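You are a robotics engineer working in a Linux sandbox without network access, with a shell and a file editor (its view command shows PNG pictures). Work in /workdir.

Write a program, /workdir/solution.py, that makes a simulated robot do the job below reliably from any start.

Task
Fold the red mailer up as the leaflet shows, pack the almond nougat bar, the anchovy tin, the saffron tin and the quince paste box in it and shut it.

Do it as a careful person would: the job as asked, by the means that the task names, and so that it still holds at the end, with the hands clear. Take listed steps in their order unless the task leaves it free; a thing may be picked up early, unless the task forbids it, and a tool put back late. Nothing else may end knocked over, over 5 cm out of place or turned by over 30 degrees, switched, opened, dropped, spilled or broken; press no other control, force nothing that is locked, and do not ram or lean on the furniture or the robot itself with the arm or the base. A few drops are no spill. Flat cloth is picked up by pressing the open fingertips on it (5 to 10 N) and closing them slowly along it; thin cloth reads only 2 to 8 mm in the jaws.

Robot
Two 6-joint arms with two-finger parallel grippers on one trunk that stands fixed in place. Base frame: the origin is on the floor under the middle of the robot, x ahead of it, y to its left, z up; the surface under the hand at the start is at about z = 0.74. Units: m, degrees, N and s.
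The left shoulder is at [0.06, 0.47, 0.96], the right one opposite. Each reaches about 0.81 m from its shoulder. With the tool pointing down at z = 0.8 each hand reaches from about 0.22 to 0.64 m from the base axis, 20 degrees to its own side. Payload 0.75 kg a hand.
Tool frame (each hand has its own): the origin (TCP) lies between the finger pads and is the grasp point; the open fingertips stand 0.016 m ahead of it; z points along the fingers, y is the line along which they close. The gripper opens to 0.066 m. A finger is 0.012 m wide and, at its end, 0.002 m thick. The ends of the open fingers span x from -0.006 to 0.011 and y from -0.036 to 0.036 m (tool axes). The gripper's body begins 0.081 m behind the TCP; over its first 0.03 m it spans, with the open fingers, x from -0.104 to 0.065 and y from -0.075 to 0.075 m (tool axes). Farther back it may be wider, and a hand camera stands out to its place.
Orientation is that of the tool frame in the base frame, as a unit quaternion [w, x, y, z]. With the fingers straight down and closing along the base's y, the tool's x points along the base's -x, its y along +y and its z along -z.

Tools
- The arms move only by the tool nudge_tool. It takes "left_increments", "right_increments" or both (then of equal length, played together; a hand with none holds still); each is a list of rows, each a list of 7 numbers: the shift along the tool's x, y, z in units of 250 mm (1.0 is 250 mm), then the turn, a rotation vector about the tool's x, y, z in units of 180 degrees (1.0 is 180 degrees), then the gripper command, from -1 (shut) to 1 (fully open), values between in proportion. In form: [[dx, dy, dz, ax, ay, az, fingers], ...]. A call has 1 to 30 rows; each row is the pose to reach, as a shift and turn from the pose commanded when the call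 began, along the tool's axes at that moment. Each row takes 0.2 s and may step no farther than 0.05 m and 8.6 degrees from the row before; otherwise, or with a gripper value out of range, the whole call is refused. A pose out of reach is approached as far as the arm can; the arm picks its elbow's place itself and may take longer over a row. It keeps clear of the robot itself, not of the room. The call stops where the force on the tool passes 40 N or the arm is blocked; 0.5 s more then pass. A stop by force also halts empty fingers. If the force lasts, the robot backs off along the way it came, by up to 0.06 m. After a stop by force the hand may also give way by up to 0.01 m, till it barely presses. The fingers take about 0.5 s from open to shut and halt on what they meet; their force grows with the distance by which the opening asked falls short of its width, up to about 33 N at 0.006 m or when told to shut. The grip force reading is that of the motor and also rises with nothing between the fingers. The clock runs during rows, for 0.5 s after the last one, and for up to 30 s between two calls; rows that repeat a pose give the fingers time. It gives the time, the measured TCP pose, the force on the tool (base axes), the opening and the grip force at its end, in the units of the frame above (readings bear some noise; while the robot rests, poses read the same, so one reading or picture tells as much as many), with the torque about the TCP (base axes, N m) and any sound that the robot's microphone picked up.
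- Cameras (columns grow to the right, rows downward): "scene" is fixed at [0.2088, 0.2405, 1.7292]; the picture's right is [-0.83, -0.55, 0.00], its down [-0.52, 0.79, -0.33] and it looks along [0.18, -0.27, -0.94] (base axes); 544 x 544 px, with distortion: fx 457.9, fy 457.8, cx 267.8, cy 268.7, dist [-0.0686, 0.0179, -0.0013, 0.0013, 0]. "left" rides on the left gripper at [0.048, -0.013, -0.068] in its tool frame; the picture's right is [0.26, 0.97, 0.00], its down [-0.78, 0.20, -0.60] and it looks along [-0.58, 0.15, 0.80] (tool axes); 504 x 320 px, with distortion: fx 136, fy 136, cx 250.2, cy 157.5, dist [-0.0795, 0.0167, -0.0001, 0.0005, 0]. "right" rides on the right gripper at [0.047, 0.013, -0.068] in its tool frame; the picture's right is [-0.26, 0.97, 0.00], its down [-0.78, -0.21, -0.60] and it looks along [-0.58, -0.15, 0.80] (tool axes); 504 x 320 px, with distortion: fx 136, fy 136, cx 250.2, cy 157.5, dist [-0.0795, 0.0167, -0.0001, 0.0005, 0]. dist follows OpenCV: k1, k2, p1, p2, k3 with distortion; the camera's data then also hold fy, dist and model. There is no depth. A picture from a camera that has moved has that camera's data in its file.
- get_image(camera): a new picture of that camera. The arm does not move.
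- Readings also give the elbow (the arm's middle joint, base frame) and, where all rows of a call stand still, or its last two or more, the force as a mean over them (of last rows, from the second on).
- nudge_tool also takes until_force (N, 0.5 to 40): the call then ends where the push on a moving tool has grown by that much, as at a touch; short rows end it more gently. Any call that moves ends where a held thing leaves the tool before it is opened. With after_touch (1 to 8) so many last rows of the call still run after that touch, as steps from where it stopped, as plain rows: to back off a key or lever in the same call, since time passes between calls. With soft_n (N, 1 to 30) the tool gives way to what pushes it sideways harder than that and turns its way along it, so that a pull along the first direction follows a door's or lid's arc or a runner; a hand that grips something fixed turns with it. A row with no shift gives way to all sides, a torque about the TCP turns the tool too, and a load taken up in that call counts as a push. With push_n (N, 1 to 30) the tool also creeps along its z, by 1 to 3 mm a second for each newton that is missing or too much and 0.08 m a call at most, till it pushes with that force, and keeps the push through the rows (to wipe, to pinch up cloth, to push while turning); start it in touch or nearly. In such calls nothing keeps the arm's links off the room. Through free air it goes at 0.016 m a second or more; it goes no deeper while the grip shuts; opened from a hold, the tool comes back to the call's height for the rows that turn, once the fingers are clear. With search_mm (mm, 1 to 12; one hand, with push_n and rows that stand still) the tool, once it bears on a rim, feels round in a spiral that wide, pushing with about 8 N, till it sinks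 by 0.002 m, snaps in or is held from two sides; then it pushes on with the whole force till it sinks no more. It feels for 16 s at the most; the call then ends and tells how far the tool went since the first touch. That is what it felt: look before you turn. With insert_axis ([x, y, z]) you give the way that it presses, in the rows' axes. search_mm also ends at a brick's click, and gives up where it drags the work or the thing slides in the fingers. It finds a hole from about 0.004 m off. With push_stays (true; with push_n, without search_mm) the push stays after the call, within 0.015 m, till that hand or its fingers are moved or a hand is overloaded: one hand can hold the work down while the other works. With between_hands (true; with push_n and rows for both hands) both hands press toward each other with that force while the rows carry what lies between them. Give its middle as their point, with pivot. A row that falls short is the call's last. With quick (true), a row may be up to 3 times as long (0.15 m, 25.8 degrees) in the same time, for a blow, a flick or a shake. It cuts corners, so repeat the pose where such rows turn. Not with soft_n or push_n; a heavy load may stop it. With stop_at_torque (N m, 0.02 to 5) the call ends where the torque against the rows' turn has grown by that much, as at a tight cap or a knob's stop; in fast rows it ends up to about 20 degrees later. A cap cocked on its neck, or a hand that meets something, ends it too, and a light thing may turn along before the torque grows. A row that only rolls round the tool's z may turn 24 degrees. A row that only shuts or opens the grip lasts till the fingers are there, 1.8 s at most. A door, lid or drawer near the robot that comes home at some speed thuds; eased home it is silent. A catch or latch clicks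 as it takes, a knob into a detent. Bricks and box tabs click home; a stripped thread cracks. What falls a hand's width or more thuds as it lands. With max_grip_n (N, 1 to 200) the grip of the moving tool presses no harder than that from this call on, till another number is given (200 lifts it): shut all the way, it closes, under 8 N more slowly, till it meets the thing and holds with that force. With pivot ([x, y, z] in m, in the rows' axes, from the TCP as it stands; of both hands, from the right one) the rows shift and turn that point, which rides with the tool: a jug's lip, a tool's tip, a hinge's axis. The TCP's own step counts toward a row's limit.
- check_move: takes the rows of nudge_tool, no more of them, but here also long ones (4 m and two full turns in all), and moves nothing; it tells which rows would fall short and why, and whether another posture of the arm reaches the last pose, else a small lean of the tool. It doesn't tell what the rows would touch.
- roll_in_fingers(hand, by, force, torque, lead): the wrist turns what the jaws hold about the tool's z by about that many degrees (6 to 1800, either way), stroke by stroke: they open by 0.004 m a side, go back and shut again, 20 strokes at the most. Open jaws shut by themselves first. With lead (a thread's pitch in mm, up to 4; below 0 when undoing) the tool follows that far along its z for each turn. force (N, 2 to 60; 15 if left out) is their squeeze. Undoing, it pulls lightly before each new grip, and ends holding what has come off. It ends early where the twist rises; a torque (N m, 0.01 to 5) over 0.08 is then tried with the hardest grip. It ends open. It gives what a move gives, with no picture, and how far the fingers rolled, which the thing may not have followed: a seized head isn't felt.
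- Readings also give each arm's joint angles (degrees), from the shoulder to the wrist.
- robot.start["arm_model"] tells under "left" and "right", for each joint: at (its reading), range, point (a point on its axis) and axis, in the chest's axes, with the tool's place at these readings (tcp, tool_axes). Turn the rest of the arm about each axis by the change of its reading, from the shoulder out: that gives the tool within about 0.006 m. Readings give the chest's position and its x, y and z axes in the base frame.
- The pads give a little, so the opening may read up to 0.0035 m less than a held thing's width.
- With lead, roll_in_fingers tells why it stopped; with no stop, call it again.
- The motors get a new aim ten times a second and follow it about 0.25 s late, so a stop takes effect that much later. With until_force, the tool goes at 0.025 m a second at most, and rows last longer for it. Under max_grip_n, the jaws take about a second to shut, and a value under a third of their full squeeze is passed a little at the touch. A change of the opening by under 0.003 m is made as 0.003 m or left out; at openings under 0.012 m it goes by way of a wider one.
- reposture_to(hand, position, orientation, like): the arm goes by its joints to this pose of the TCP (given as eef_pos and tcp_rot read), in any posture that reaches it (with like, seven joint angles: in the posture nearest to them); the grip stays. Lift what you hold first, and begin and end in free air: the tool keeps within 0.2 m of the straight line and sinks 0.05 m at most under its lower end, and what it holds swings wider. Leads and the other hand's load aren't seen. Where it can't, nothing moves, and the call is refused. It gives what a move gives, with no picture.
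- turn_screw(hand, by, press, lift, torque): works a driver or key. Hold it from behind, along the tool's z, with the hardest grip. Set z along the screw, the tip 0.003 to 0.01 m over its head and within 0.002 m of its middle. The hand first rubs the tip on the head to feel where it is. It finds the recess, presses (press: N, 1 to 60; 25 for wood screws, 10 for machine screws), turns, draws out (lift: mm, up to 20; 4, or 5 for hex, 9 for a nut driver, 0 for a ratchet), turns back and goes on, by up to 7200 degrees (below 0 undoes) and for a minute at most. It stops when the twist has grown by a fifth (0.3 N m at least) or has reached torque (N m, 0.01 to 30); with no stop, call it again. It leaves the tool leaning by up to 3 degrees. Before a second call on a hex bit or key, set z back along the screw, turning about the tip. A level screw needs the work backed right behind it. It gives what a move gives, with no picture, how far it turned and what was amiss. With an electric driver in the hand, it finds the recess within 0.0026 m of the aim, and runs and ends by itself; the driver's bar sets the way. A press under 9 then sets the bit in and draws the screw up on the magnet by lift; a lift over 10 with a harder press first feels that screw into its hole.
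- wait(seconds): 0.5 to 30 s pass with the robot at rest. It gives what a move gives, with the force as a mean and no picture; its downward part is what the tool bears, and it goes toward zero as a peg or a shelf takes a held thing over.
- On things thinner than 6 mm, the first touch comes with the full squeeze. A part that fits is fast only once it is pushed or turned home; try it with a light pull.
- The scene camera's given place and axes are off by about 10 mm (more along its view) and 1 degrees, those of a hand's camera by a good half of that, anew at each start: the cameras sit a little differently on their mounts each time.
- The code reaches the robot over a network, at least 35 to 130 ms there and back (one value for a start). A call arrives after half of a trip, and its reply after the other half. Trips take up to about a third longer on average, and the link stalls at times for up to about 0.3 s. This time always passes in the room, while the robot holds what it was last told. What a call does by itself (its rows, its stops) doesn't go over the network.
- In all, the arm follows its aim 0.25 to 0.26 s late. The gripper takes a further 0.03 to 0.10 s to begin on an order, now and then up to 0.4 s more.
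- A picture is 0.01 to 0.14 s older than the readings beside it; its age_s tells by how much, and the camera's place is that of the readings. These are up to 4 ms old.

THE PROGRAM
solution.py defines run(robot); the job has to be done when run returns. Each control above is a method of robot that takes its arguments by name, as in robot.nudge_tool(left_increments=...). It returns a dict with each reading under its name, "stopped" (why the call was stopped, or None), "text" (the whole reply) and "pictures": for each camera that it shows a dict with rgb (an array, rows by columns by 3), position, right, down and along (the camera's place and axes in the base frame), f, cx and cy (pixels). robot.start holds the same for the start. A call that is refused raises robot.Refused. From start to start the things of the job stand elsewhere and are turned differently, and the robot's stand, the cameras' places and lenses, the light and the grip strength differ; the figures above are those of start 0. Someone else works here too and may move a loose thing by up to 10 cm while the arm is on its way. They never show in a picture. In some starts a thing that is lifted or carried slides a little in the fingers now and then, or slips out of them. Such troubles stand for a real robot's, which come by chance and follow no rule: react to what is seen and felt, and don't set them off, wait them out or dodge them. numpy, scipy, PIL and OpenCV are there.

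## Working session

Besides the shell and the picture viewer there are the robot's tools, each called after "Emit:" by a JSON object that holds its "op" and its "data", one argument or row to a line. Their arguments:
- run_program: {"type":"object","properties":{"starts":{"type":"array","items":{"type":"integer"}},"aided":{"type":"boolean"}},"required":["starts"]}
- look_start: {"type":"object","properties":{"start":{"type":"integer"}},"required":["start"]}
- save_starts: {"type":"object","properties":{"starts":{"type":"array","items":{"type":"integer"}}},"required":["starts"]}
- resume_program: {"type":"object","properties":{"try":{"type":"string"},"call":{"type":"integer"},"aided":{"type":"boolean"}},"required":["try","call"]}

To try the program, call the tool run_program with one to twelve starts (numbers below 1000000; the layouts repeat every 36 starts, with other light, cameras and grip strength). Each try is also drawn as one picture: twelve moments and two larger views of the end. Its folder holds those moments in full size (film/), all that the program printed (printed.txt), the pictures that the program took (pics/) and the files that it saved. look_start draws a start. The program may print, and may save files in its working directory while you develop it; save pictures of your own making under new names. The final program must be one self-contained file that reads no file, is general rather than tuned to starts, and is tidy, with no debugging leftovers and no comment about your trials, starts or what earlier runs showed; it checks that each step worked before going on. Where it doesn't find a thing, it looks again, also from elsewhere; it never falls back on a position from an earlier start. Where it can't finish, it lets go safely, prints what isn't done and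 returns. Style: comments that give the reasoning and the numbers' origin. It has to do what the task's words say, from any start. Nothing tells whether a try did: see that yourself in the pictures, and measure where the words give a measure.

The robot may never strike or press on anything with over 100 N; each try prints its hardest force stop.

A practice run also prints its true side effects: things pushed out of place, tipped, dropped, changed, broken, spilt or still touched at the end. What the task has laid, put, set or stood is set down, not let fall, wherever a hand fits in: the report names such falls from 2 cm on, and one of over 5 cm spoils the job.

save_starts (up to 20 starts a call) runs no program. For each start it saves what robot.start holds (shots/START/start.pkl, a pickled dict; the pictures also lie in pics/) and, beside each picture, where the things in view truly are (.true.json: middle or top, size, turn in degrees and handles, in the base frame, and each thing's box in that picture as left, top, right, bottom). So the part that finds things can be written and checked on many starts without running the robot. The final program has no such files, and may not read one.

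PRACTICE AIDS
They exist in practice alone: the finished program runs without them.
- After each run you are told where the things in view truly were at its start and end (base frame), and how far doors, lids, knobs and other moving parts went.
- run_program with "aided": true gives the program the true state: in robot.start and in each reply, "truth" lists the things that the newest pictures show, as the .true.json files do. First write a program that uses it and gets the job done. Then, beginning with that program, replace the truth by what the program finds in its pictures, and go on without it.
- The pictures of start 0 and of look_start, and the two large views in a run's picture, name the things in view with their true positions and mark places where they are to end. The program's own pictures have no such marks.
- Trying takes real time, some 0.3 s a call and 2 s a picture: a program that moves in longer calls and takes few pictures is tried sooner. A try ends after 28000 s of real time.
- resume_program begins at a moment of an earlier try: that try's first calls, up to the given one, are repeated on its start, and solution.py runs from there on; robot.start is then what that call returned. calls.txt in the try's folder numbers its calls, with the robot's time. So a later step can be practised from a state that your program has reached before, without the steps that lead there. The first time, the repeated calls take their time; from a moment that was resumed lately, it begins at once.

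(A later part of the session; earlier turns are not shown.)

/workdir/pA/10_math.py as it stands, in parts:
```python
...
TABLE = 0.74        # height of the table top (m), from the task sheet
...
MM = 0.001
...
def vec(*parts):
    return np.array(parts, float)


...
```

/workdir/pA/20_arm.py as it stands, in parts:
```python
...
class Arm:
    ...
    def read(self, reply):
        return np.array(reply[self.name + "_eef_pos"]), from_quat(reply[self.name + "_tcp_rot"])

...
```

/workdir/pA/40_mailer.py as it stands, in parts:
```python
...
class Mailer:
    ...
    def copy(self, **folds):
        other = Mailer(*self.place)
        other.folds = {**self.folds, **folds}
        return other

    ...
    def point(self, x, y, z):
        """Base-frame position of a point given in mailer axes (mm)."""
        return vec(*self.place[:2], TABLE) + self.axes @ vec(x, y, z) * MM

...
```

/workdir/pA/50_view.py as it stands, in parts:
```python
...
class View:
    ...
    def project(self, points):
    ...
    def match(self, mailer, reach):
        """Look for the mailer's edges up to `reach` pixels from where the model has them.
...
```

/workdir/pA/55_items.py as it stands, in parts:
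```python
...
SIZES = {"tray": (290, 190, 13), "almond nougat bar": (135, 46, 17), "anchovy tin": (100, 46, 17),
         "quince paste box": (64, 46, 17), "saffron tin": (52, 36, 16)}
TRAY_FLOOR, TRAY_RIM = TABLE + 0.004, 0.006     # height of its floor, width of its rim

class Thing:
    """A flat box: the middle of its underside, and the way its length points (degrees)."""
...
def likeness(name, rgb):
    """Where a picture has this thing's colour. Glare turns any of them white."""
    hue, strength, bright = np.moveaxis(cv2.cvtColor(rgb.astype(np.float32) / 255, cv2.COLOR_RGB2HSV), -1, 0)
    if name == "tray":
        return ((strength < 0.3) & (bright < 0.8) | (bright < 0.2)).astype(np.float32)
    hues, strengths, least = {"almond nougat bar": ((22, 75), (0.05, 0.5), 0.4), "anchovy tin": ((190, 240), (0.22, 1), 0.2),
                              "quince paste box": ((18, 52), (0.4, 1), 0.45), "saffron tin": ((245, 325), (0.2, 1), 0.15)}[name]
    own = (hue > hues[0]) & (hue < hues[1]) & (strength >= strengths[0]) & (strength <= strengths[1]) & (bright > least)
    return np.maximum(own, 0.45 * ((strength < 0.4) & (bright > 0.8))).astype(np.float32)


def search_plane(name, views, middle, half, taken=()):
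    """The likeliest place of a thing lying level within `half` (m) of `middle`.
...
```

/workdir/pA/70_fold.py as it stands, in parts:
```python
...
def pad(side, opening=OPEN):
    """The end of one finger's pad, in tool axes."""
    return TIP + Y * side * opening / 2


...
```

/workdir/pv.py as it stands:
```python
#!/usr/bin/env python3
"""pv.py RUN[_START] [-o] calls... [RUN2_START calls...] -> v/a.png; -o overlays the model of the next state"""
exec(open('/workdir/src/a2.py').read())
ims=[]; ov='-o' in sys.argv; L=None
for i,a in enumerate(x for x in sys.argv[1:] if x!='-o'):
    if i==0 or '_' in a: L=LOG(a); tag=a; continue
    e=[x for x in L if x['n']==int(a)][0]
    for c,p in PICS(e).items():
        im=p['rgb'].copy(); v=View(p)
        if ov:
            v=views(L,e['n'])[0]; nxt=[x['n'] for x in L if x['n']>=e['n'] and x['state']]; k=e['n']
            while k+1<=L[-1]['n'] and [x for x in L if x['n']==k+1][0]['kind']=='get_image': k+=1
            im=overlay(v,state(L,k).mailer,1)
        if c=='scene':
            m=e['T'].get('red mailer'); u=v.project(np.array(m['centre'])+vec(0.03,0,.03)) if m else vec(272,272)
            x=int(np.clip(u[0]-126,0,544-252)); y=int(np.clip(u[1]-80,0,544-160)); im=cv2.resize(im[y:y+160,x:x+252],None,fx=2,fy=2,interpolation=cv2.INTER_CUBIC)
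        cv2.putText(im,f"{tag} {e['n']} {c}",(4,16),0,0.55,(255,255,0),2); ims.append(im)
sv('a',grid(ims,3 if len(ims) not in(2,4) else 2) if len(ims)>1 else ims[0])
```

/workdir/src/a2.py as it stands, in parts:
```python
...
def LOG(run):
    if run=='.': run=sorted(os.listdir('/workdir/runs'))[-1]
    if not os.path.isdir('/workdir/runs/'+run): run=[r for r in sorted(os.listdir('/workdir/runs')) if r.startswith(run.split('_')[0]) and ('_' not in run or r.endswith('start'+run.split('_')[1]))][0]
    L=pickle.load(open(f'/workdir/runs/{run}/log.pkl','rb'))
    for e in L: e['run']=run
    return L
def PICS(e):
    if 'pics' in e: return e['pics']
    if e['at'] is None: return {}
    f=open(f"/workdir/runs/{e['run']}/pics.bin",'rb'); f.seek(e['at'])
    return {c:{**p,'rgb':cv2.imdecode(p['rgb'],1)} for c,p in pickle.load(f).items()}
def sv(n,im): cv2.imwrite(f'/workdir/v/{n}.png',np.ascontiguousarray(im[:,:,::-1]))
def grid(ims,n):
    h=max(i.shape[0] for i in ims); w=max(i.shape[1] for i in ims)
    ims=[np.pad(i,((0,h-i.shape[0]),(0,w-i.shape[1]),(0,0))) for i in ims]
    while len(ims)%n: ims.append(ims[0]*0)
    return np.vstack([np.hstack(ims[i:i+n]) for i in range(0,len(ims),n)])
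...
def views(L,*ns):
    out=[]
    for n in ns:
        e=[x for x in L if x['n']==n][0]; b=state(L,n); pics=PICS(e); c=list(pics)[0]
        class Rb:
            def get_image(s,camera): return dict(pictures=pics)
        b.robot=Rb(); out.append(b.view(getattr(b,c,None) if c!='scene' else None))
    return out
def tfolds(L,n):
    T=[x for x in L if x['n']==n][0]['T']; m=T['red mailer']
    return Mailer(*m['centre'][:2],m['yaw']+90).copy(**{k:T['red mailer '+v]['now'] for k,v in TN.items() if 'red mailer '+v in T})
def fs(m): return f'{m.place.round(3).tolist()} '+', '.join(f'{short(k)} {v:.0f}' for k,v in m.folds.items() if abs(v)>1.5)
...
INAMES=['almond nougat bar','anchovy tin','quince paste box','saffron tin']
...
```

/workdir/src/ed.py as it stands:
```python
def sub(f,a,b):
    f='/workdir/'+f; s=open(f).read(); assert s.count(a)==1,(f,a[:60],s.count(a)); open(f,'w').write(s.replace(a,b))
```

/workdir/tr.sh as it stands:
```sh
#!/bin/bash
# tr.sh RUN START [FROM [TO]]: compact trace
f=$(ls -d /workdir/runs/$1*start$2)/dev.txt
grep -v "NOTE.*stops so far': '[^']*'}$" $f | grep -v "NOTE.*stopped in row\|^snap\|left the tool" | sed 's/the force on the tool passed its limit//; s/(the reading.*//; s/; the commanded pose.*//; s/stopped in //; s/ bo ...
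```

```bash
cd /workdir && cp pB/50_view.py p/50_view.py && rm -rf pA pB && cat runs/05[3-6]*/dev.txt | python3 -c "
import sys,re,collections
rows=[]
prev=None
for l in sys.stdin:
    m=re.match(r'  #(\d+) (almond|anchovy|quince|saffron|tray) ([\d.]+) at \S+ \S+ \S+ err (\S+) (\S+) (\S+) z \[([\d.]+), ([\d.]+)\] tilt (\d+)',l)
    if m: rows.append((int(m[1]),m[2],float(m[3]),abs(float(m[4]))<14 and abs(float(m[5]))<14 and int(m[9])<5,float(m[7])))
cnt=collections.Counter()
kind=[]
for i,r in enumerate(rows):
    same=[x for x in rows[max(0,i-4):i+5] if x[0]==r[0] and x[1]!=r[1]]
    k='table' if same else 'close' if rows[i-1][0]==r[0]-2 and rows[i-1][1]==r[1] and kind[-1]=='first' else 'first' if i+1<len(rows) and rows[i+1][0]==r[0]+2 or r[4]<0.7445 and r[1]!='almond' else 'inside'
    kind.append(k)
import numpy as np
for k in('table','first','close','inside'):
  for n in('tray','almond','anchovy','quince','saffron'):
    s=sorted(r[2] for r,kk in zip(rows,kind) if kk==k and r[1]==n and r[3])
    if s: print(k,n,len(s),s[:12],np.median(s))
"
```

```text
table tray 150 [0.5, 0.61, 0.62, 0.69, 0.73, 0.76, 0.79, 0.79, 0.79, 0.8, 0.8, 0.81] 0.895
table almond 77 [0.51, 0.61, 0.71, 0.76, 0.77, 0.78, 0.78, 0.79, 0.79, 0.79, 0.8, 0.82] 0.9
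table anchovy 69 [0.55, 0.62, 0.63, 0.64, 0.66, 0.66, 0.67, 0.68, 0.69, 0.7, 0.71, 0.72] 0.8
table quince 142 [0.46, 0.54, 0.56, 0.58, 0.61, 0.62, 0.63, 0.65, 0.66, 0.68, 0.68, 0.69] 0.94
table saffron 102 [0.44, 0.53, 0.61, 0.65, 0.66, 0.67, 0.67, 0.68, 0.7, 0.7, 0.7, 0.71] 0.81
first almond 60 [0.7, 0.72, 0.74, 0.74, 0.76, 0.77, 0.79, 0.81, 0.82, 0.82, 0.83, 0.84] 0.94
first anchovy 73 [0.81, 0.82, 0.82, 0.83, 0.84, 0.84, 0.84, 0.85, 0.86, 0.86, 0.86, 0.87] 0.91
first quince 55 [0.91, 0.94, 0.94, 0.94, 0.94, 0.95, 0.95, 0.95, 0.95, 0.96, 0.96, 0.96] 0.96
first saffron 58 [0.41, 0.45, 0.46, 0.47, 0.49, 0.52, 0.52, 0.68, 0.75, 0.78, 0.79, 0.79] 0.88
close almond 57 [0.53, 0.55, 0.58, 0.66, 0.69, 0.71, 0.72, 0.72, 0.72, 0.75, 0.76, 0.77] 0.89
close anchovy 54 [0.76, 0.79, 0.8, 0.83, 0.84, 0.85, 0.85, 0.85, 0.85, 0.86, 0.86, 0.86] 0.91
close quince 51 [0.82, 0.89, 0.9, 0.9, 0.91, 0.92, 0.92, 0.92, 0.93, 0.93, 0.93, 0.94] 0.95
close saffron 51 [0.54, 0.8, 0.82, 0.82, 0.83, 0.84, 0.85, 0.86, 0.87, 0.87, 0.87, 0.88] 0.9
inside almond 41 [0.42, 0.5, 0.66, 0.76, 0.83, 0.84, 0.88, 0.89, 0.89, 0.91, 0.91, 0.93] 0.94
inside anchovy 26 [0.65, 0.65, 0.76, 0.83, 0.83, 0.84, 0.84, 0.84, 0.84, 0.84, 0.85, 0.85] 0.855
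inside quince 32 [0.81, 0.9, 0.93, 0.93, 0.93, 0.94, 0.94, 0.95, 0.95, 0.95, 0.95, 0.95] 0.955
inside saffron 33 [0.36, 0.58, 0.61, 0.66, 0.7, 0.71, 0.72, 0.75, 0.76, 0.76, 0.77, 0.77] 0.78
```

```bash
cd /workdir && export OMP_NUM_THREADS=1 && cat > src/items.py <<'E'
exec(open('/workdir/src/a2.py').read())
import re
FULL={n.split()[0]:n for n in SIZES}
def cases():
    out=[]
    for r in sorted(os.listdir('runs')):
        if not('053'<=r[:3]) or not os.path.exists(f'runs/{r}/dev.txt'): continue
        rows=[]
        for l in open(f'runs/{r}/dev.txt'):
            m=re.match(r'  #(\d+) (almond|anchovy|quince|saffron|tray) ([\d.]+) at (\S+) (\S+) (\S+) err (\S+) (\S+) (\S+) z \[([\d.]+), ([\d.]+)\] tilt (\d+)',l)
            if m: rows.append(dict(run=r,n=int(m[1]),name=FULL[m[2]],score=float(m[3]),at=vec(m[4],m[5],m[10]),yaw=float(m[6]),good=abs(float(m[7]))<14 and abs(float(m[8]))<14 and int(m[12])<5,flat=int(m[12])<5,kind=None,line=None))
            elif rows and rows[-1]['line'] is None: rows[-1]['line']=l
        L=None
        for i,c in enumerate(rows):
            same=[x for x in rows if x['n']==c['n'] and x['name']!=c['name']]
            c['kind']='table' if same else 'close' if i and rows[i-1]['n']==c['n']-2 and rows[i-1]['kind']=='first' else 'first' if (i+1<len(rows) and rows[i+1]['n']==c['n']+2) or 'FAILED' in (c['line'] or '') else 'inside'
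        out+=rows
    return out
E
cat > /tmp/a.py <<'E'
exec(open('/workdir/src/items.py').read())
C=cases()
ims=[]
weak=[c for c in C if c['good'] and ((c['kind']=='table' and c['n']<60 and c['score']<0.69) or (c['kind']=='first' and c['score']<0.74 and '249' not in c['run']) or (c['kind']=='close' and c['score']<0.6))]
for c in weak[:24]:
    L=LOG(c['run']); ns=[e['n'] for e in L if e['kind']=='get_image' and e['n']<=c['n']][-3 if c['kind']=='table' else -1:]
    row=[]
    for v in views(L,*ns):
        u=v.project(c['at']+Z*0.017).astype(int); h=28 if c['kind']=='table' and c['name']!='tray' else 70
        im=np.pad(v.rgb,((150,150),(150,150),(0,0))); u=np.clip(u,-70,[570,390])+150
        row.append(cv2.resize(im[u[1]-h:u[1]+h,u[0]-h:u[0]+h],(112,112),interpolation=cv2.INTER_CUBIC))
    row=np.hstack(row+[row[0]*0]*(3-len(row))); cv2.putText(row,f"{c['run'][9:]} {c['n']} {c['name'][:4]} {c['kind']} {c['score']}",(2,12),0,.45,(0,255,0),1); ims.append(row)
print(len(weak)); sv('a',grid(ims,4))
E
python3 /tmp/a.py
```

```text
23
```

View /workdir/v/a.png

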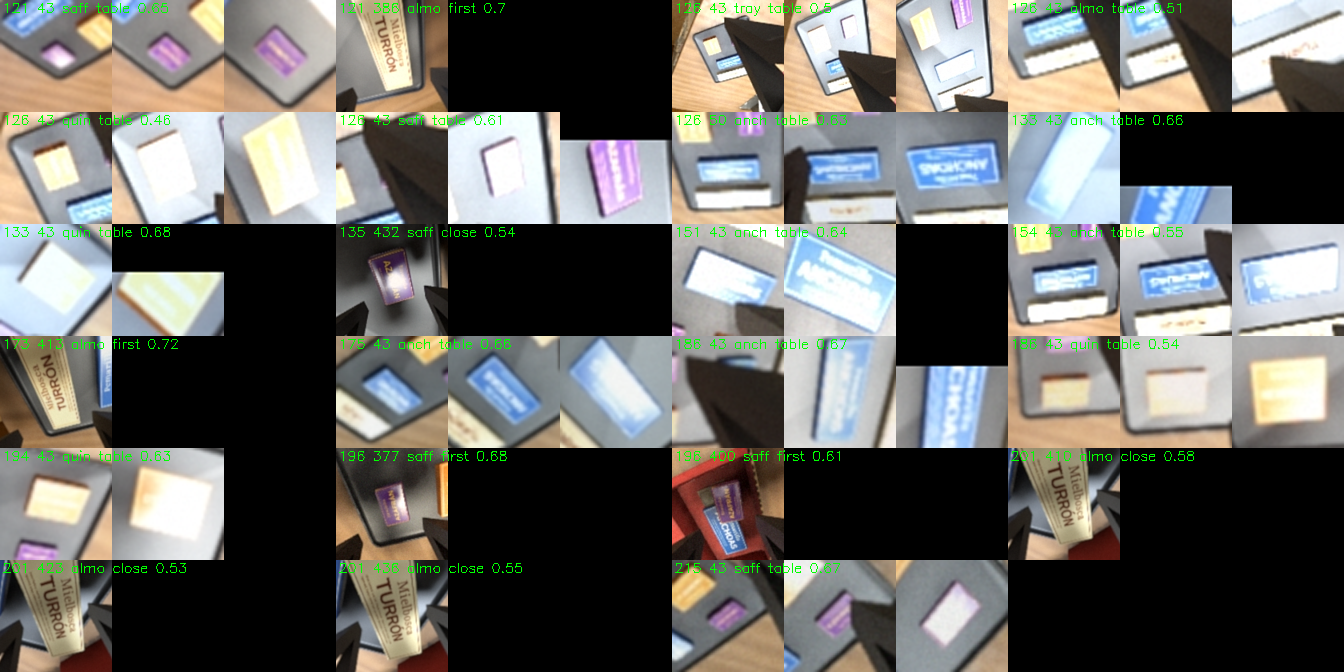

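```bash
cd /workdir && export OMP_NUM_THREADS=1 && python3 - <<'E'
exec(open('/workdir/src/ed.py').read())
sub('p/55_items.py','''    """Where a picture has this thing's colour. Glare turns any of them white."""
    hue, strength, bright = np.moveaxis(cv2.cvtColor(rgb.astype(np.float32) / 255, cv2.COLOR_RGB2HSV), -1, 0)
    if name == "tray":
        return ((strength < 0.3) & (bright < 0.8) | (bright < 0.2)).astype(np.float32)
    hues, strengths, least = {"almond nougat bar": ((22, 75), (0.05, 0.5), 0.4), "anchovy tin": ((190, 240), (0.22, 1), 0.2),
                              "quince paste box": ((18, 52), (0.4, 1), 0.45), "saffron tin": ((245, 325), (0.2, 1), 0.15)}[name]
    own = (hue > hues[0]) & (hue < hues[1]) & (strength >= strengths[0]) & (strength <= strengths[1]) & (bright > least)
    return np.maximum(own, 0.45 * ((strength < 0.4) & (bright > 0.8))).astype(np.float32)
''','''    """1 where a picture has this thing's colour, and 0.45 where glare may have bleached it."""
    hsv = cv2.cvtColor(rgb.astype(np.float32) / 255, cv2.COLOR_RGB2HSV)
    (hue, strength, bright), (low, high) = np.moveaxis(hsv, -1, 0), COLOURS[name]
    own = ((hsv >= low) & (hsv <= high)).all(-1) | ((bright < 0.2) & (name == "tray"))
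    tinted = (hue > low[0] - 10) & (hue < high[0] + 20) & (strength > 0.08) & (bright > 0.55)
    return np.maximum(own, 0.45 * ((strength < 0.4) & (tinted | (bright > 0.8)))).astype(np.float32)
''')
sub('p/55_items.py','''TRAY_FLOOR, TRAY_RIM =''','''# Least and most hue (degrees), strength and brightness of their tops.
COLOURS = {"tray": ((0, 0, 0), (360, 0.3, 0.8)), "almond nougat bar": ((22, 0.05, 0.4), (75, 0.5, 1)),
           "anchovy tin": ((190, 0.22, 0.2), (240, 1, 1)), "quince paste box": ((18, 0.4, 0.45), (52, 1, 1)),
           "saffron tin": ((245, 0.2, 0.15), (325, 1, 1))}
TRAY_FLOOR, TRAY_RIM =''')
E
cat > /tmp/b.py <<'E'
exec(open('/workdir/src/items.py').read())
new=likeness; ns={}; exec(''.join(open(f).read() for f in sorted(glob.glob('/workdir/p_056/*.py'))),ns); old=ns['likeness']
C=[c for c in cases() if c['good']]
kinds=sys.argv[1].split(',')
def gain(v,k): return v if k==1 else None
for kind in kinds:
  for name in SIZES:
    cs=sorted([c for c in C if c['kind']==kind and c['name']==name and (kind!='table' or c['n']<60)],key=lambda c:c['score']); cs=cs[:7]+cs[7::12]
    if not cs: continue
    res=[]
    for c in cs:
        L=LOG(c['run']); nn=[e['n'] for e in L if e['kind']=='get_image' and e['n']<=c['n']][-3 if kind=='table' else -1:]
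        vs=views(L,*nn); row=[]
        for f in(old,new):
            likeness=f; mid=c['at'].copy()
            if kind=='table': mid[2]=TABLE
            row.append(search_plane(name,vs,mid,0.012).score)
            if kind=='table' and name!='tray': row.append(search_plane(name,vs,vec(0.42,-0.14,TABLE),0.32,[Thing(name,mid,c['yaw'])]).score)
            elif kind=='first' : row.append(search_plane(name,vs,mid,0.1,[Thing(name,mid,c['yaw'])]).score)
        res.append(row)
    res=np.array(res).T; h=len(res)//2
    print(kind,name,'\n  old',res[0],'neg',np.sort(res[1])[-3:] if h>1 else '','\n  new',res[h],'neg',np.sort(res[3])[-3:] if h>1 else '',flush=True)
E
time (python3 /tmp/b.py table > /tmp/c1.txt &  python3 /tmp/b.py first,close,inside > /tmp/c2.txt; wait); cat /tmp/c1.txt /tmp/c2.txt
```

```text
table tray 
  old [0.5  0.79 0.82 0.82 0.83 0.84 0.84 0.85 0.89 0.93] neg  
  new [0.83 0.85 0.82 0.86 0.83 0.84 0.84 0.85 0.89 0.93] neg 
table almond nougat bar 
  old [0.51 0.77 0.77 0.8  0.8  0.81 0.82 0.84 0.9  0.95 0.97] neg [0.55 0.61 0.65] 
  new [0.51 0.77 0.77 0.8  0.8  0.81 0.82 0.84 0.9  0.95 0.97] neg [0.55 0.61 0.65]
table anchovy tin 
  old [0.55 0.63 0.64 0.66 0.65 0.67 0.68 0.7  0.78 0.85 0.93] neg [0.47 0.47 0.48] 
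  new [0.55 0.63 0.64 0.66 0.65 0.67 0.68 0.7  0.78 0.85 0.93] neg [0.48 0.5  0.5 ]
table quince paste box 
  old [0.46 0.54 0.63 0.69 0.69 0.71 0.75 0.75 0.93 0.96 0.98] neg [0.44 0.44 0.46] 
  new [0.46 0.57 0.64 0.69 0.7  0.71 0.75 0.77 0.93 0.96 0.98] neg [0.46 0.46 0.46]
table saffron tin 
  old [0.61 0.65 0.67 0.71 0.7  0.7  0.71 0.72 0.79 0.85 0.91] neg [0.46 0.46 0.46] 
  new [0.61 0.65 0.67 0.71 0.7  0.7  0.71 0.72 0.79 0.85 0.91] neg [0.46 0.46 0.46]
first almond nougat bar 
  old [0.7  0.71 0.72 0.75 0.75 0.78 0.8  0.8  0.91 0.93 0.95 0.96] neg [0.42 0.42 0.44] 
  new [0.7  0.71 0.72 0.75 0.75 0.78 0.8  0.8  0.91 0.93 0.95 0.96] neg [0.42 0.42 0.44]
first anchovy tin 
  old [0.81 0.83 0.83 0.84 0.86 0.85 0.84 0.85 0.88 0.91 0.92 0.95] neg [0.39 0.43 0.51] 
  new [0.81 0.83 0.83 0.84 0.86 0.85 0.84 0.85 0.88 0.91 0.92 0.95] neg [0.46 0.51 0.53]
first quince paste box 
  old [0.91 0.92 0.94 0.94 0.94 0.95 0.95 0.94 0.96 0.97 0.97] neg [0.38 0.38 0.4 ] 
  new [0.91 0.92 0.94 0.94 0.94 0.95 0.95 0.94 0.96 0.97 0.97] neg [0.38 0.4  0.41]
first saffron tin 
  old [0.4  0.45 0.46 0.48 0.48 0.51 0.52 0.59 0.82 0.9  0.93 0.95] neg [0.39 0.39 0.49] 
  new [0.53 0.58 0.6  0.61 0.6  0.63 0.63 0.6  0.82 0.9  0.93 0.95] neg [0.39 0.39 0.49]
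close almond nougat bar 
  old [0.75 0.75 0.75 0.66 0.7  0.71 0.71 0.73 0.8  0.88 0.95 0.97] neg  
  new [0.75 0.75 0.75 0.66 0.7  0.71 0.71 0.73 0.8  0.88 0.95 0.97] neg 
close anchovy tin 
  old [0.77 0.83 0.82 0.81 0.84 0.85 0.85 0.83 0.88 0.91 0.93] neg  
  new [0.77 0.83 0.82 0.81 0.84 0.85 0.85 0.83 0.88 0.91 0.93] neg 
close quince paste box 
  old [0.81 0.87 0.91 0.91 0.9  0.92 0.92 0.92 0.95 0.96 0.96] neg  
  new [0.81 0.87 0.91 0.91 0.9  0.92 0.92 0.92 0.95 0.96 0.96] neg 
close saffron tin 
  old [0.54 0.8  0.82 0.82 0.83 0.84 0.84 0.84 0.89 0.91 0.94] neg  
  new [0.6  0.8  0.82 0.84 0.83 0.84 0.84 0.84 0.89 0.91 0.94] neg 
inside almond nougat bar 
  old [0.9  0.95 0.66 0.75 0.82 0.84 0.89 0.89 0.95 0.95] neg  
  new [0.9  0.95 0.66 0.75 0.82 0.84 0.89 0.89 0.95 0.95] neg 
inside anchovy tin 
  old [0.64 0.64 0.77 0.85 0.83 0.84 0.85 0.86 0.85 0.95] neg  
  new [0.64 0.64 0.81 0.85 0.83 0.84 0.85 0.86 0.85 0.95] neg 
inside quince paste box 
  old [0.96 0.91 0.93 0.93 0.92 0.94 0.94 0.95 0.96 0.97] neg  
  new [0.96 0.91 0.93 0.93 0.92 0.94 0.94 0.95 0.96 0.97] neg 
inside saffron tin 
  old [0.6  0.58 0.64 0.7  0.71 0.7  0.75 0.76 0.82 0.91] neg  
  new [0.61 0.58 0.64 0.7  0.71 0.72 0.75 0.76 0.82 0.91] neg 
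real	2m4.555s
user	2m52.165s
sys	0m5.979s
```

```bash
cd /workdir && for f in runs/05[345]*/dev.txt; do grep -q "RESULT \[\]" $f && grep "^#" $f | grep -v "recover\|finish\|settle\|look_over" | sed 's/^#[0-9]* //; s/ t=.*//' | sort | uniq -c | awk '$1>1' | sed "s|^|$(echo $f | cut -c6-17) |"; done | awk '{k=$3; n[k" x"$2]++} END{for(i in n) print i, n[i]}' | sort; grep -l "RESULT \[\]" runs/05[345]*/dev.txt | wc -l;  ./tr.sh 056 235 | grep -v "hold_down\|peel" | grep -B8 -A6 "mailer isn't" | cut -c1-170
```

```text
close_up x2 1
fold_in x2 3
fold_tuck_flap x2 1
lock_side x2 2
pack_in x2 30
pack_in x3 12
pack_in x4 2
raise_wall x2 3
26
```

```bash
cd /workdir && for s in 235 244 247 233 225; do echo == $s; ./tr.sh 056 $s | grep "DROP\|STROKE\|close_up\|lid [0-9]\|FAILED\|STOP" | cut -c1-130 | head -16; done
```

```text
== 235
  FAILED 202 Failed("the mailer isn't where it was") ['fold_in:1845', 'hold_down:1099', 'look:993']
  #337 open_lid 0.348 0.059 -5 err 0 -3 0 ag 0.78 
  #365 DROP almond nougat bar at y -88 to [  0. -59.  50.] 86.0 tilt 36
  #372 STROKE in almond nougat bar to [  4. -15.  11.] 85.0 tilt 0 age 0
  #392 DROP anchovy tin at y -122 to [ -13. -137.   38.] 85.0 tilt 39
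  #400 STROKE out anchovy tin to [ -15. -152.    8.] 85.0 tilt 0 age 0
  #444 DROP saffron tin at y -86 to [ -1. -59.  39.] 85.0 tilt 153
  #451 STROKE in saffron tin to [ -1. -59.  39.] 85.0 tilt 153 age 0
#474 close_up t=1009
  #495 survey 0.341 0.066 -5 err -0 -3 0 ag 0.89 lid 66/68, tuck 103/102, RW 89/95
#495 close_up t=1058
  #506 survey 0.337 0.065 -5 err 1 -1 1 ag 0.91 lid 80/80, tuck 98/91, RW 89/95
#506 close_up t=1090
#520 close_up t=1137
RESULT limit ('close_up',) t 1174.0
== 244
  #321 open_lid 0.338 0.060 -4 err 9 -6 -1 ag 0.80 
  #349 DROP almond nougat bar at y -68 to [ -5. -61.  51.] -95.0 tilt 38
  #356 STROKE in almond nougat bar to [ -4. -12.  11.] -95.0 tilt 0 age 0
  #396 DROP saffron tin at y -98 to [  46. -240.   12.] 108.0 tilt 0
  #403 STROKE out saffron tin to [  46. -240.   12.] 108.0 tilt 0 age 0
  #447 DROP quince paste at y -126 to [ -14. -122.   31.] 85.0 tilt 54
  #455 STROKE out quince paste to [ -11. -135.    8.] 79.0 tilt 0 age 0
#482 close_up t=1034
  #503 survey 0.331 0.066 -5 err 9 -6 0 ag 0.88 front 89/90, lid 66/68, tuck 103/102
#503 close_up t=1081
  #514 survey 0.330 0.065 -3 err 10 -6 -1 ag 0.91 lid 70/71
#514 close_up t=1112
  #525 survey 0.332 0.061 -3 err 8 -5 -0 ag 0.94 lid 80/82, tuck 98/95
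#525 close_up t=1146
RESULT limit ('close_up',) t 1191.7
== 247
  #323 open_lid 0.345 0.148 -5 TILT 1 err 1 1 1 ag 0.68 
  #378 DROP almond nougat bar at y -107 to [  -8. -136.   45.] -95.0 tilt 34
  #386 STROKE out almond nougat bar to [  -6. -165.    8.] -95.0 tilt 0 age 0
  #453 STROKE out anchovy tin to [ -15. -150.    8.] -97.0 tilt 0 age 0
  #503 DROP saffron tin at y -122 to [ -18. -160.    8.] 160.0 tilt 180
  #510 STROKE out saffron tin to [ -18. -160.    8.] 160.0 tilt 180 age 0
#586 close_up t=1285
  #617 survey 0.292 0.160 0 err 3 2 1 ag 0.59 lid 6/9, RW 86/78
#620 close_up t=1370
  #631 survey 0.284 0.162 0 err 2 1 1 ag 0.82 lid 79/81, tuck 98/91, RW 89/78
#631 close_up t=1394
  FAILED 632 Failed('a pose was out of reach') ['close_up:1876', 'shut_lid:1430', 'travel:266', 'swing:291', 'play:322']
#640 close_up t=1420
  FAILED 642 Failed('a pose was out of reach') ['close_up:1876', 'shut_lid:1432', '_dropping:2109', 'go:254', 'play:322']
RESULT limit ('close_up',) t 1440.8
== 233
  #324 open_lid 0.342 0.055 -4 err 5 0 -0 ag 0.83 
  #372 DROP anchovy tin at y -104 to [  40. -172.   19.] 105.0 tilt 169
  #380 STROKE out anchovy tin to [  40. -172.   19.] 105.0 tilt 169 age 0
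  #424 DROP saffron tin at y -63 to [ -7. -62.  46.] 119.0 tilt 90
  #431 STROKE in saffron tin to [ -7. -62.  46.] 119.0 tilt 90 age 0
  #473 DROP quince paste at y -109 to [ -13. -111.   86.] -93.0 tilt 1
  #481 STROKE out quince paste to [ -18. -272.    8.] 87.0 tilt 180 age 0
#508 close_up t=1071
  STOP 534 row 10 (left hand):  at 40 N 
  FAILED 534 Failed('row 10 (left hand):  at 40 N 
  #543 survey 0.341 0.053 -5 err 6 1 0 ag 0.72 back 91/90, lid 13/16, LW 88/94, RW 88/93
#543 close_up t=1142
  STOP 549 row 4 (left hand):  at 40 N 
  FAILED 549 Failed('row 4 (left hand):  at 40 N 
  #558 survey 0.342 0.052 -5 err 6 0 0 ag 0.71 lid 20/23
#558 close_up t=1181
== 225
  #320 open_lid 0.344 0.059 -5 err 3 -2 -0 ag 0.80 
  #348 DROP almond nougat bar at y -104 to [  -8. -129.   53.] 86.0 tilt 29
  #356 STROKE out almond nougat bar to [ -24. -166.    8.] 84.0 tilt 0 age 0
  #400 DROP anchovy tin at y -108 to [  -9. -114.   48.] 84.0 tilt 61
  #408 STROKE out anchovy tin to [ -16. -184.   17.] -64.0 tilt 168 age 0
  #452 DROP saffron tin at y -115 to [ -56. -154.   18.] 20.0 tilt 90
  #459 STROKE out saffron tin to [ -56. -154.   18.] 20.0 tilt 90 age 0
  FAILED 470 Failed("the saffron tin isn't where it was") ['pack_in:1871', 'pack:1719', 'approach:1604']
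  FAILED 488 Failed("the saffron tin isn't where it was") ['pack_in:1871', 'pack:1719', 'approach:1604']
  FAILED 506 Failed("the saffron tin isn't where it was") ['pack_in:1871', 'pack:1719', 'approach:1604']
  FAILED 524 Failed("the saffron tin isn't where it was") ['pack_in:1871', 'pack:1719', 'approach:1604']
  FAILED 542 Failed("the saffron tin isn't where it was") ['pack_in:1871', 'pack:1719', 'approach:1604']
  FAILED 560 Failed("the saffron tin isn't where it was") ['pack_in:1871', 'pack:1719', 'approach:1604']
```

```bash
cd /workdir && ./tr.sh 056 235 185 215 | cut -c1-170; echo; ./tr.sh 056 244 396 520 | grep -v "tray 0\|hold_down" | cut -c1-150; echo;  ./tr.sh 056 247 503 642 | grep -v "tray 0" | cut -c1-150
```

```text
  #189 drag 0.411 0.172 -1 err 1 -3 -1 ag 0.92 back 88/90, LI 98/100, RFE -13/-3
  #198 survey 0.406 0.103 -181 err 1 -3 -0 ag 0.62 RFE -13/-3
  #202 hold_down 0.406 0.103 -181 err 1 -3 -0 ag 0.32 RFE -13/-3
  FAILED 202 Failed("the mailer isn't where it was") ['fold_in:1845', 'hold_down:1099', 'look:993']
#202 recover t=496
  #212 survey 0.406 0.103 -181 err 0 -3 -1 ag 0.68 
#212 fold_in right back ear t=513

  #396 DROP saffron tin at y -98 to [  46. -240.   12.] 108.0 tilt 0
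  #403 STROKE out saffron tin to [  46. -240.   12.] 108.0 tilt 0 age 0
  #403 stroke 0.339 0.065 -5 err 9 -6 -0 ag 0.80 
#403 pack_in saffron tin t=915
 >403 look_over_table saffron tin 
  #410 quince 0.97 at 0.383 -0.280 16 err 5 -5 -2 
  #410 saffron 0.82 at 0.381 -0.188 108 err 8 -4 0 
  #414 saffron 0.87 at 0.380 -0.191 108 err 7 -7 0 
  #416 saffron 0.91 at 0.380 -0.191 108 err 7 -7 0 
  #423 carry 0.339 0.065 -5 err 9 -6 -0 ag 0.80 
  #429 saffron 0.80 at 0.344 0.027 84 err 7 -4 -1 z [0.777, 0.793] tilt 0
#430 pack_in quince paste t=956
  #434 quince 0.96 at 0.382 -0.282 16 err 4 -7 -2 
  #436 quince 0.96 at 0.381 -0.281 16 err 3 -6 -2 
  #443 carry 0.339 0.065 -5 err 10 -5 -0 ag 0.78 
  #447 DROP quince paste at y -126 to [ -14. -122.   31.] 85.0 tilt 54
  #455 STROKE out quince paste to [ -11. -135.    8.] 79.0 tilt 0 age 0
  #455 stroke 0.339 0.065 -5 err 10 -5 -0 ag 0.78 
#455 pack_in quince paste t=994
 >455 look_over_table quince paste 
  #462 quince 0.97 at 0.333 -0.078 80 err 7 -4 1 z [0.74, 0.757] tilt 0
  #466 quince 0.96 at 0.333 -0.078 80 err 7 -4 1 z [0.74, 0.757] tilt 0
  #468 quince 0.95 at 0.333 -0.079 76 err 7 -5 -3 z [0.74, 0.757] tilt 0
  #475 carry 0.339 0.065 -5 err 10 -5 -0 ag 0.78 
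  #481 quince 0.95 at 0.352 0.095 84 err 10 -3 -1 z [0.777, 0.794] tilt 0
#482 close_up t=1034
  #503 survey 0.331 0.066 -5 err 9 -6 0 ag 0.88 front 89/90, lid 66/68, tuck 103/102
#503 close_up t=1081
  #514 survey 0.330 0.065 -3 err 10 -6 -1 ag 0.91 lid 70/71
#514 close_up t=1112

  #503 DROP saffron tin at y -122 to [ -18. -160.    8.] 160.0 tilt 180
  #510 STROKE out saffron tin to [ -18. -160.    8.] 160.0 tilt 180 age 0
  #510 stroke 0.379 0.284 -15 err -11 19 9 ag 0.76 back 90/90, lid -53/-48, RW 77/97
#510 pack_in saffron tin t=1152
 >510 look_over_table saffron tin 
  #517 quince 0.94 at 0.392 -0.123 156 err 8 5 2 
  #517 saffron 0.71 at 0.339 0.145 160 err 6 -1 0 z [0.74, 0.756] tilt 180
  #523 saffron 0.95 at 0.335 0.146 160 err 2 0 0 z [0.74, 0.756] tilt 180
  #525 saffron 0.95 at 0.336 0.147 160 err 3 1 0 z [0.74, 0.756] tilt 180
  #532 carry 0.380 0.286 -15 err 3 0 0 ag 0.74 RR 82/80, RI 97/100
  #538 saffron 0.68 at 0.370 0.256 76 err -1 6 1 z [0.777, 0.793] tilt 180
#539 pack_in quince paste t=1199
 >539 drag [0.365, 0.29, -5.0] 
  #542 drag 0.380 0.286 -15 err 1 0 0 ag 0.66 
  #550 survey 0.364 0.290 -6 err 1 0 1 ag 0.79 
  #554 quince 0.95 at 0.391 -0.125 152 err 7 3 -2 
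  #556 quince 0.94 at 0.393 -0.128 156 err 9 0 2 
#564 pack_in quince paste t=1251
  #570 quince 0.94 at 0.338 0.096 84 err 2 0 -1 z [0.74, 0.757] tilt 0
  #572 quince 0.92 at 0.338 0.098 84 err 2 2 -1 z [0.74, 0.757] tilt 0
  #579 carry 0.364 0.290 -6 err 4 1 1 ag 0.83 
  #585 quince 0.22 at 0.372 0.333 76 err 2 -9 -9 z [0.743, 0.79] tilt 30
  #585 quince 0.65 at 0.371 0.348 88 err 1 6 3 z [0.743, 0.79] tilt 30
#586 close_up t=1285
 >586 drag [0.35, 0.15, -5.0] 
  #589 drag 0.364 0.290 -6 err 2 0 1 ag 0.59 
  #597 survey 0.349 0.154 -5 err 4 -1 1 ag 0.72 
  #601 hold_down 0.349 0.154 -5 err 2 1 1 ag 0.70 
  #617 survey 0.292 0.160 0 err 3 2 1 ag 0.59 lid 6/9, RW 86/78
  #620 survey 0.292 0.160 0 err 3 1 1 ag 0.62 RW 86/78
#620 close_up t=1370
  #631 survey 0.284 0.162 0 err 2 1 1 ag 0.82 lid 79/81, tuck 98/91, RW 89/78
#631 close_up t=1394
  REACH 632 [('left hand out of reach, approached as far as the arm can', "row 16 (row 16: the arm would meet the robot's body; short by 0.004 m and 1
  FAILED 632 Failed('a pose was out of reach') ['close_up:1876', 'shut_lid:1430', 'travel:266', 'swing:291', 'play:322']
#632 recover t=1409
  #640 survey 0.284 0.162 0 err 2 1 1 ag 0.75 tuck 98/92, RW 89/78
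#640 close_up t=1420
  REACH 642 [('left hand out of reach, approached as far as the arm can', "row 7 (row 7: the arm would meet the robot's body; short by 0.017 m and 0.0
  FAILED 642 Failed('a pose was out of reach') ['close_up:1876', 'shut_lid:1432', '_dropping:2109', 'go:254', 'play:322']
#642 recover t=1429
```

```bash
cd /workdir && export OMP_NUM_THREADS=1 && cat > /tmp/a.py <<'E'
exec(open('/workdir/src/a2.py').read())
for r,ns in(('056_244',(481,503,514,525)),('056_235',(473,495,506))):
  L=LOG(r)
  for n in ns:
    m=tfolds(L,n); print(r,n,fs(m)); T=[x for x in L if x['n']==n][0]['T']
    print('   ',[(k[:4],((vec(*T[k]['centre'])-m.point(0,0,0))@m.axes/MM).round().astype(int).tolist(),round(T[k]['yaw']-m.place[2]),T[k]['tilt'],T[k]['foot_top_z'][1]) for k in INAMES])
L=LOG('056_244')
print([(e['n'],list(PICS(e))) for e in L if e['n']>480 and e['kind']=='get_image'])
E
python3 /tmp/a.py; ./tr.sh 056 244 270 335 | grep -v hold_down;  python3 pv.py 056_244 481 502 503 513 524 056_235 201 202 494 505
```

```text
056_244 481 [0.339, 0.065, -5.0] front 90, back 90, lid -50, tuck 81, LFE 90, LBE 90, LW 93, LO 90, LR 82, LI 97, RFE 90, RBE 90, RW 97, RO 90, RR 82, RI 97
    [('almo', [6, -21, 11], -90, 0, 0.76), ('anch', [1, 2, 28], -89, 0, 0.777), ('quin', [0, 33, 45], 90, 0, 0.794), ('saff', [1, -34, 45], 90, 0, 0.793)]
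056_244 503 [0.331, 0.066, -5.0] front 89, back 91, lid 66, tuck 103, LFE 90, LBE 90, LW 93, LO 90, LR 82, LI 97, RFE 90, RBE 90, RW 98, RO 90, RR 82, RI 97
    [('almo', [7, -19, 11], -90, 0, 0.76), ('anch', [2, 2, 28], -89, 0, 0.777), ('quin', [1, 33, 45], 90, 0, 0.794), ('saff', [1, -32, 45], 90, 0, 0.793)]
056_244 514 [0.33, 0.065, -3.0] front 89, back 90, lid 70, tuck 102, LFE 90, LBE 90, LW 93, LO 90, LR 82, LI 97, RFE 90, RBE 90, RW 98, RO 90, RR 82, RI 97
    [('almo', [5, -19, 11], -90, 0, 0.76), ('anch', [1, 2, 28], -90, 0, 0.777), ('quin', [-1, 32, 45], 90, 0, 0.794), ('saff', [-1, -31, 45], 89, 0, 0.793)]
056_244 525 [0.332, 0.061, -3.0] front 89, back 91, lid 80, tuck 98, LFE 90, LBE 90, LW 93, LO 90, LR 82, LI 97, RFE 90, RBE 90, RW 99, RO 90, RR 82, RI 97
    [('almo', [4, -18, 11], -90, 0, 0.76), ('anch', [-1, 3, 28], -90, 0, 0.777), ('quin', [-3, 32, 45], 90, 0, 0.794), ('saff', [-3, -29, 45], 90, 0, 0.793)]
056_235 473 [0.348, 0.063, -5.0] front 90, back 90, lid -51, tuck 81, LFE 90, LBE 90, LW 95, LO 90, LR 81, LI 98, RFE 90, RBE 90, RW 95, RO 90, RR 84, RI 95
    [('almo', [5, -21, 11], 90, 0, 0.76), ('anch', [0, 1, 28], 90, 0, 0.777), ('quin', [3, 35, 45], -90, 0, 0.794), ('saff', [-1, -62, 39], 90, 153, 0.798)]
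056_235 495 [0.341, 0.066, -5.0] front 89, back 91, lid 66, tuck 103, LFE 90, LBE 90, LW 95, LO 90, LR 81, LI 98, RFE 90, RBE 90, RW 89, RO 90, RR 84, RI 95
    [('almo', [7, -20, 11], 90, 0, 0.76), ('anch', [2, 1, 28], 90, 0, 0.777), ('quin', [4, 34, 45], -90, 0, 0.794), ('saff', [2, -60, 40], 90, 150, 0.8)]
056_235 506 [0.337, 0.065, -5.0] front 89, back 90, lid 80, tuck 98, LFE 90, LBE 90, LW 95, LO 90, LR 81, LI 98, RFE 90, RBE 90, RW 89, RO 90, RR 84, RI 95
    [('almo', [8, -20, 11], 91, 0, 0.76), ('anch', [1, 2, 28], 91, 0, 0.777), ('quin', [3, 35, 45], -89, 0, 0.794), ('saff', [3, -60, 40], 91, 151, 0.799)]
[(481, ['right']), (486, ['right']), (487, ['scene']), (502, ['left']), (503, ['scene']), (513, ['left']), (514, ['scene']), (524, ['left']), (525, ['scene']), (535, ['left']), (536, ['scene']), (538, ['left']), (539, ['scene'])]
  #278 survey 0.397 0.107 -182 err 8 -6 -1 ag 0.90 RW 98/99
#278 fold_in left wing t=676
 >278 drag [0.41, 0.15, -172.901] [0.41, 0.15, -5.0] [0.35, 0.055, -5.0] 
  #286 drag 0.397 0.107 -182 err 8 -8 -1 ag 0.63 RI 98/100
  #297 survey 0.340 0.059 -4 err 11 -6 -0 ag 0.73 
  #317 survey 0.338 0.060 -4 err 10 -7 -0 ag 0.79 LW 93/96
#317 fold_tuck_flap t=762
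  #321 open_lid 0.338 0.060 -4 err 9 -6 -1 ag 0.80 
  #328 survey 0.338 0.060 -4 err 11 -7 -1 ag 0.85 
#328 pack_in almond nougat bar t=796
```

View /workdir/v/a.png

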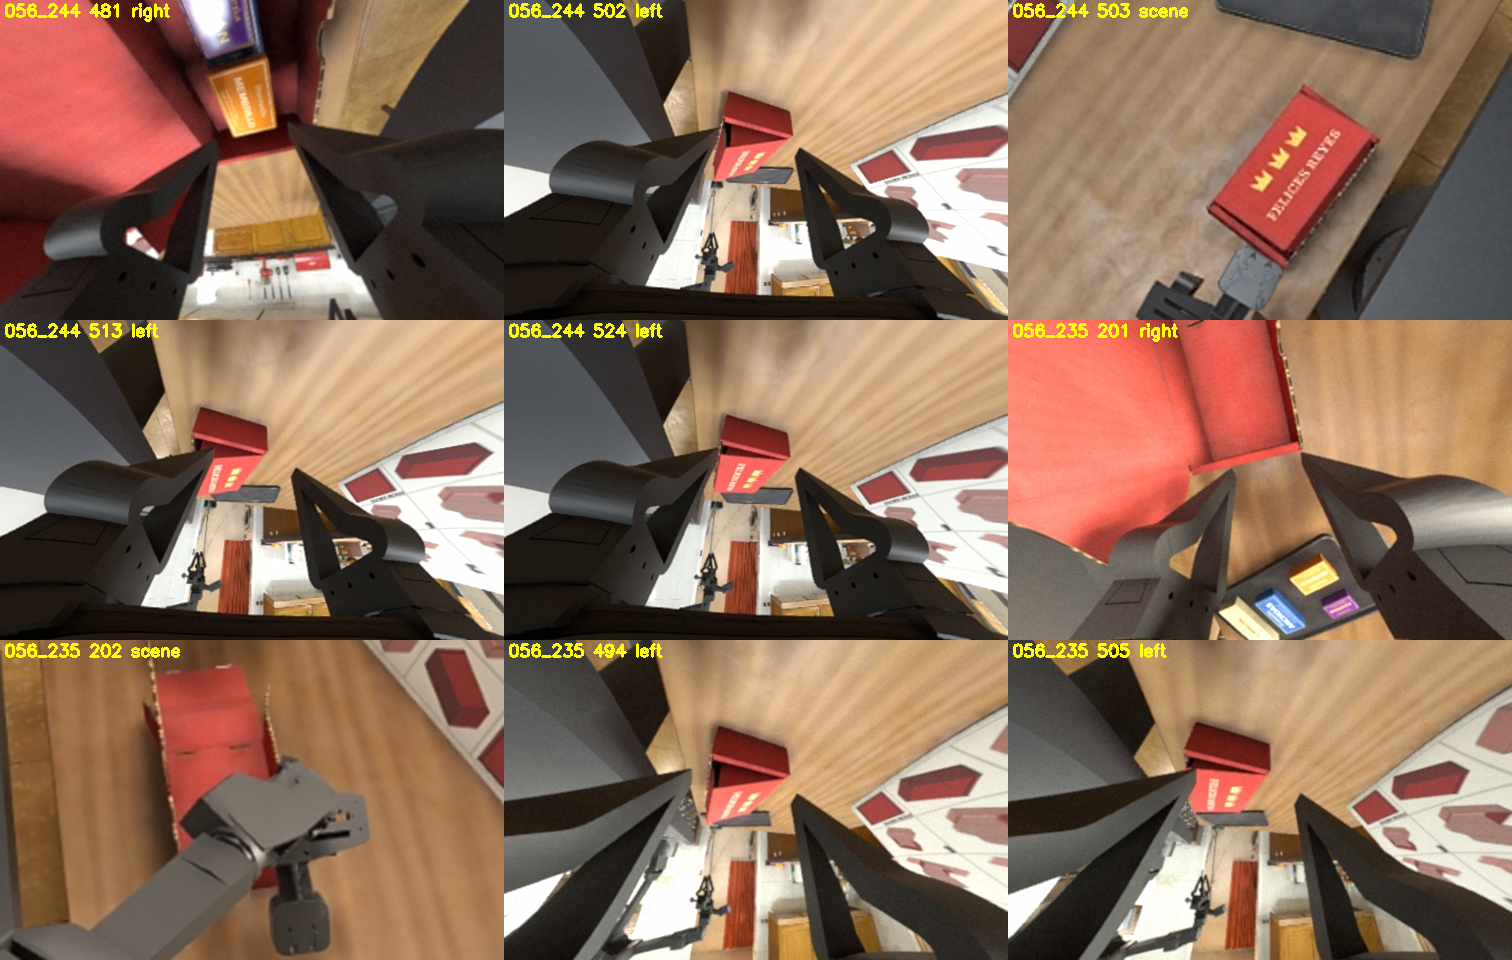

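```bash
cd /workdir && cat runs/05[3-6]*/dev.txt | python3 -c "
import sys,re,collections,numpy as np
D=collections.defaultdict(list)
for l in sys.stdin:
    m=re.match(r'  #\d+ (\w+) box \S+ \S+ (\S+).* err (\S+) (\S+) (\S+) ag ([\d.]+)',l)
    if m and abs(float(m[3]))<12 and abs(float(m[4]))<12 and m[1]!='stroke': D[m[1]+('_turned' if float(m[2])<-90 else '')].append(float(m[6]))
for k,v in D.items(): print(k,len(v),sorted(v)[:10],np.median(v))
"
```

```text
hold_down 218 [0.52, 0.54, 0.55, 0.57, 0.58, 0.59, 0.6, 0.63, 0.63, 0.64] 0.82
peel 134 [0.49, 0.58, 0.58, 0.6, 0.61, 0.64, 0.66, 0.66, 0.66, 0.66] 0.785
lift_ear 92 [0.65, 0.69, 0.69, 0.69, 0.7, 0.73, 0.73, 0.74, 0.75, 0.77] 0.85
survey 569 [0.59, 0.59, 0.6, 0.6, 0.6, 0.62, 0.62, 0.62, 0.62, 0.63] 0.81
lift_flap 43 [0.59, 0.61, 0.62, 0.67, 0.7, 0.7, 0.7, 0.7, 0.71, 0.71] 0.78
drag 83 [0.46, 0.49, 0.5, 0.51, 0.55, 0.55, 0.59, 0.61, 0.63, 0.64] 0.88
survey_turned 266 [0.48, 0.5, 0.52, 0.53, 0.54, 0.54, 0.59, 0.6, 0.61, 0.61] 0.8
hold_down_turned 46 [0.32, 0.36, 0.39, 0.42, 0.45, 0.45, 0.47, 0.49, 0.52, 0.52] 0.635
peel_turned 44 [0.71, 0.73, 0.76, 0.78, 0.79, 0.79, 0.81, 0.82, 0.83, 0.84] 0.88
lift_flap_turned 44 [0.74, 0.75, 0.77, 0.79, 0.79, 0.8, 0.8, 0.81, 0.81, 0.82] 0.845
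drag_turned 45 [0.55, 0.6, 0.63, 0.64, 0.64, 0.65, 0.69, 0.7, 0.7, 0.7] 0.81
open_lid 42 [0.5, 0.56, 0.59, 0.62, 0.62, 0.63, 0.63, 0.67, 0.67, 0.68] 0.795
carry 179 [0.49, 0.54, 0.55, 0.56, 0.56, 0.58, 0.58, 0.58, 0.58, 0.59] 0.75
```

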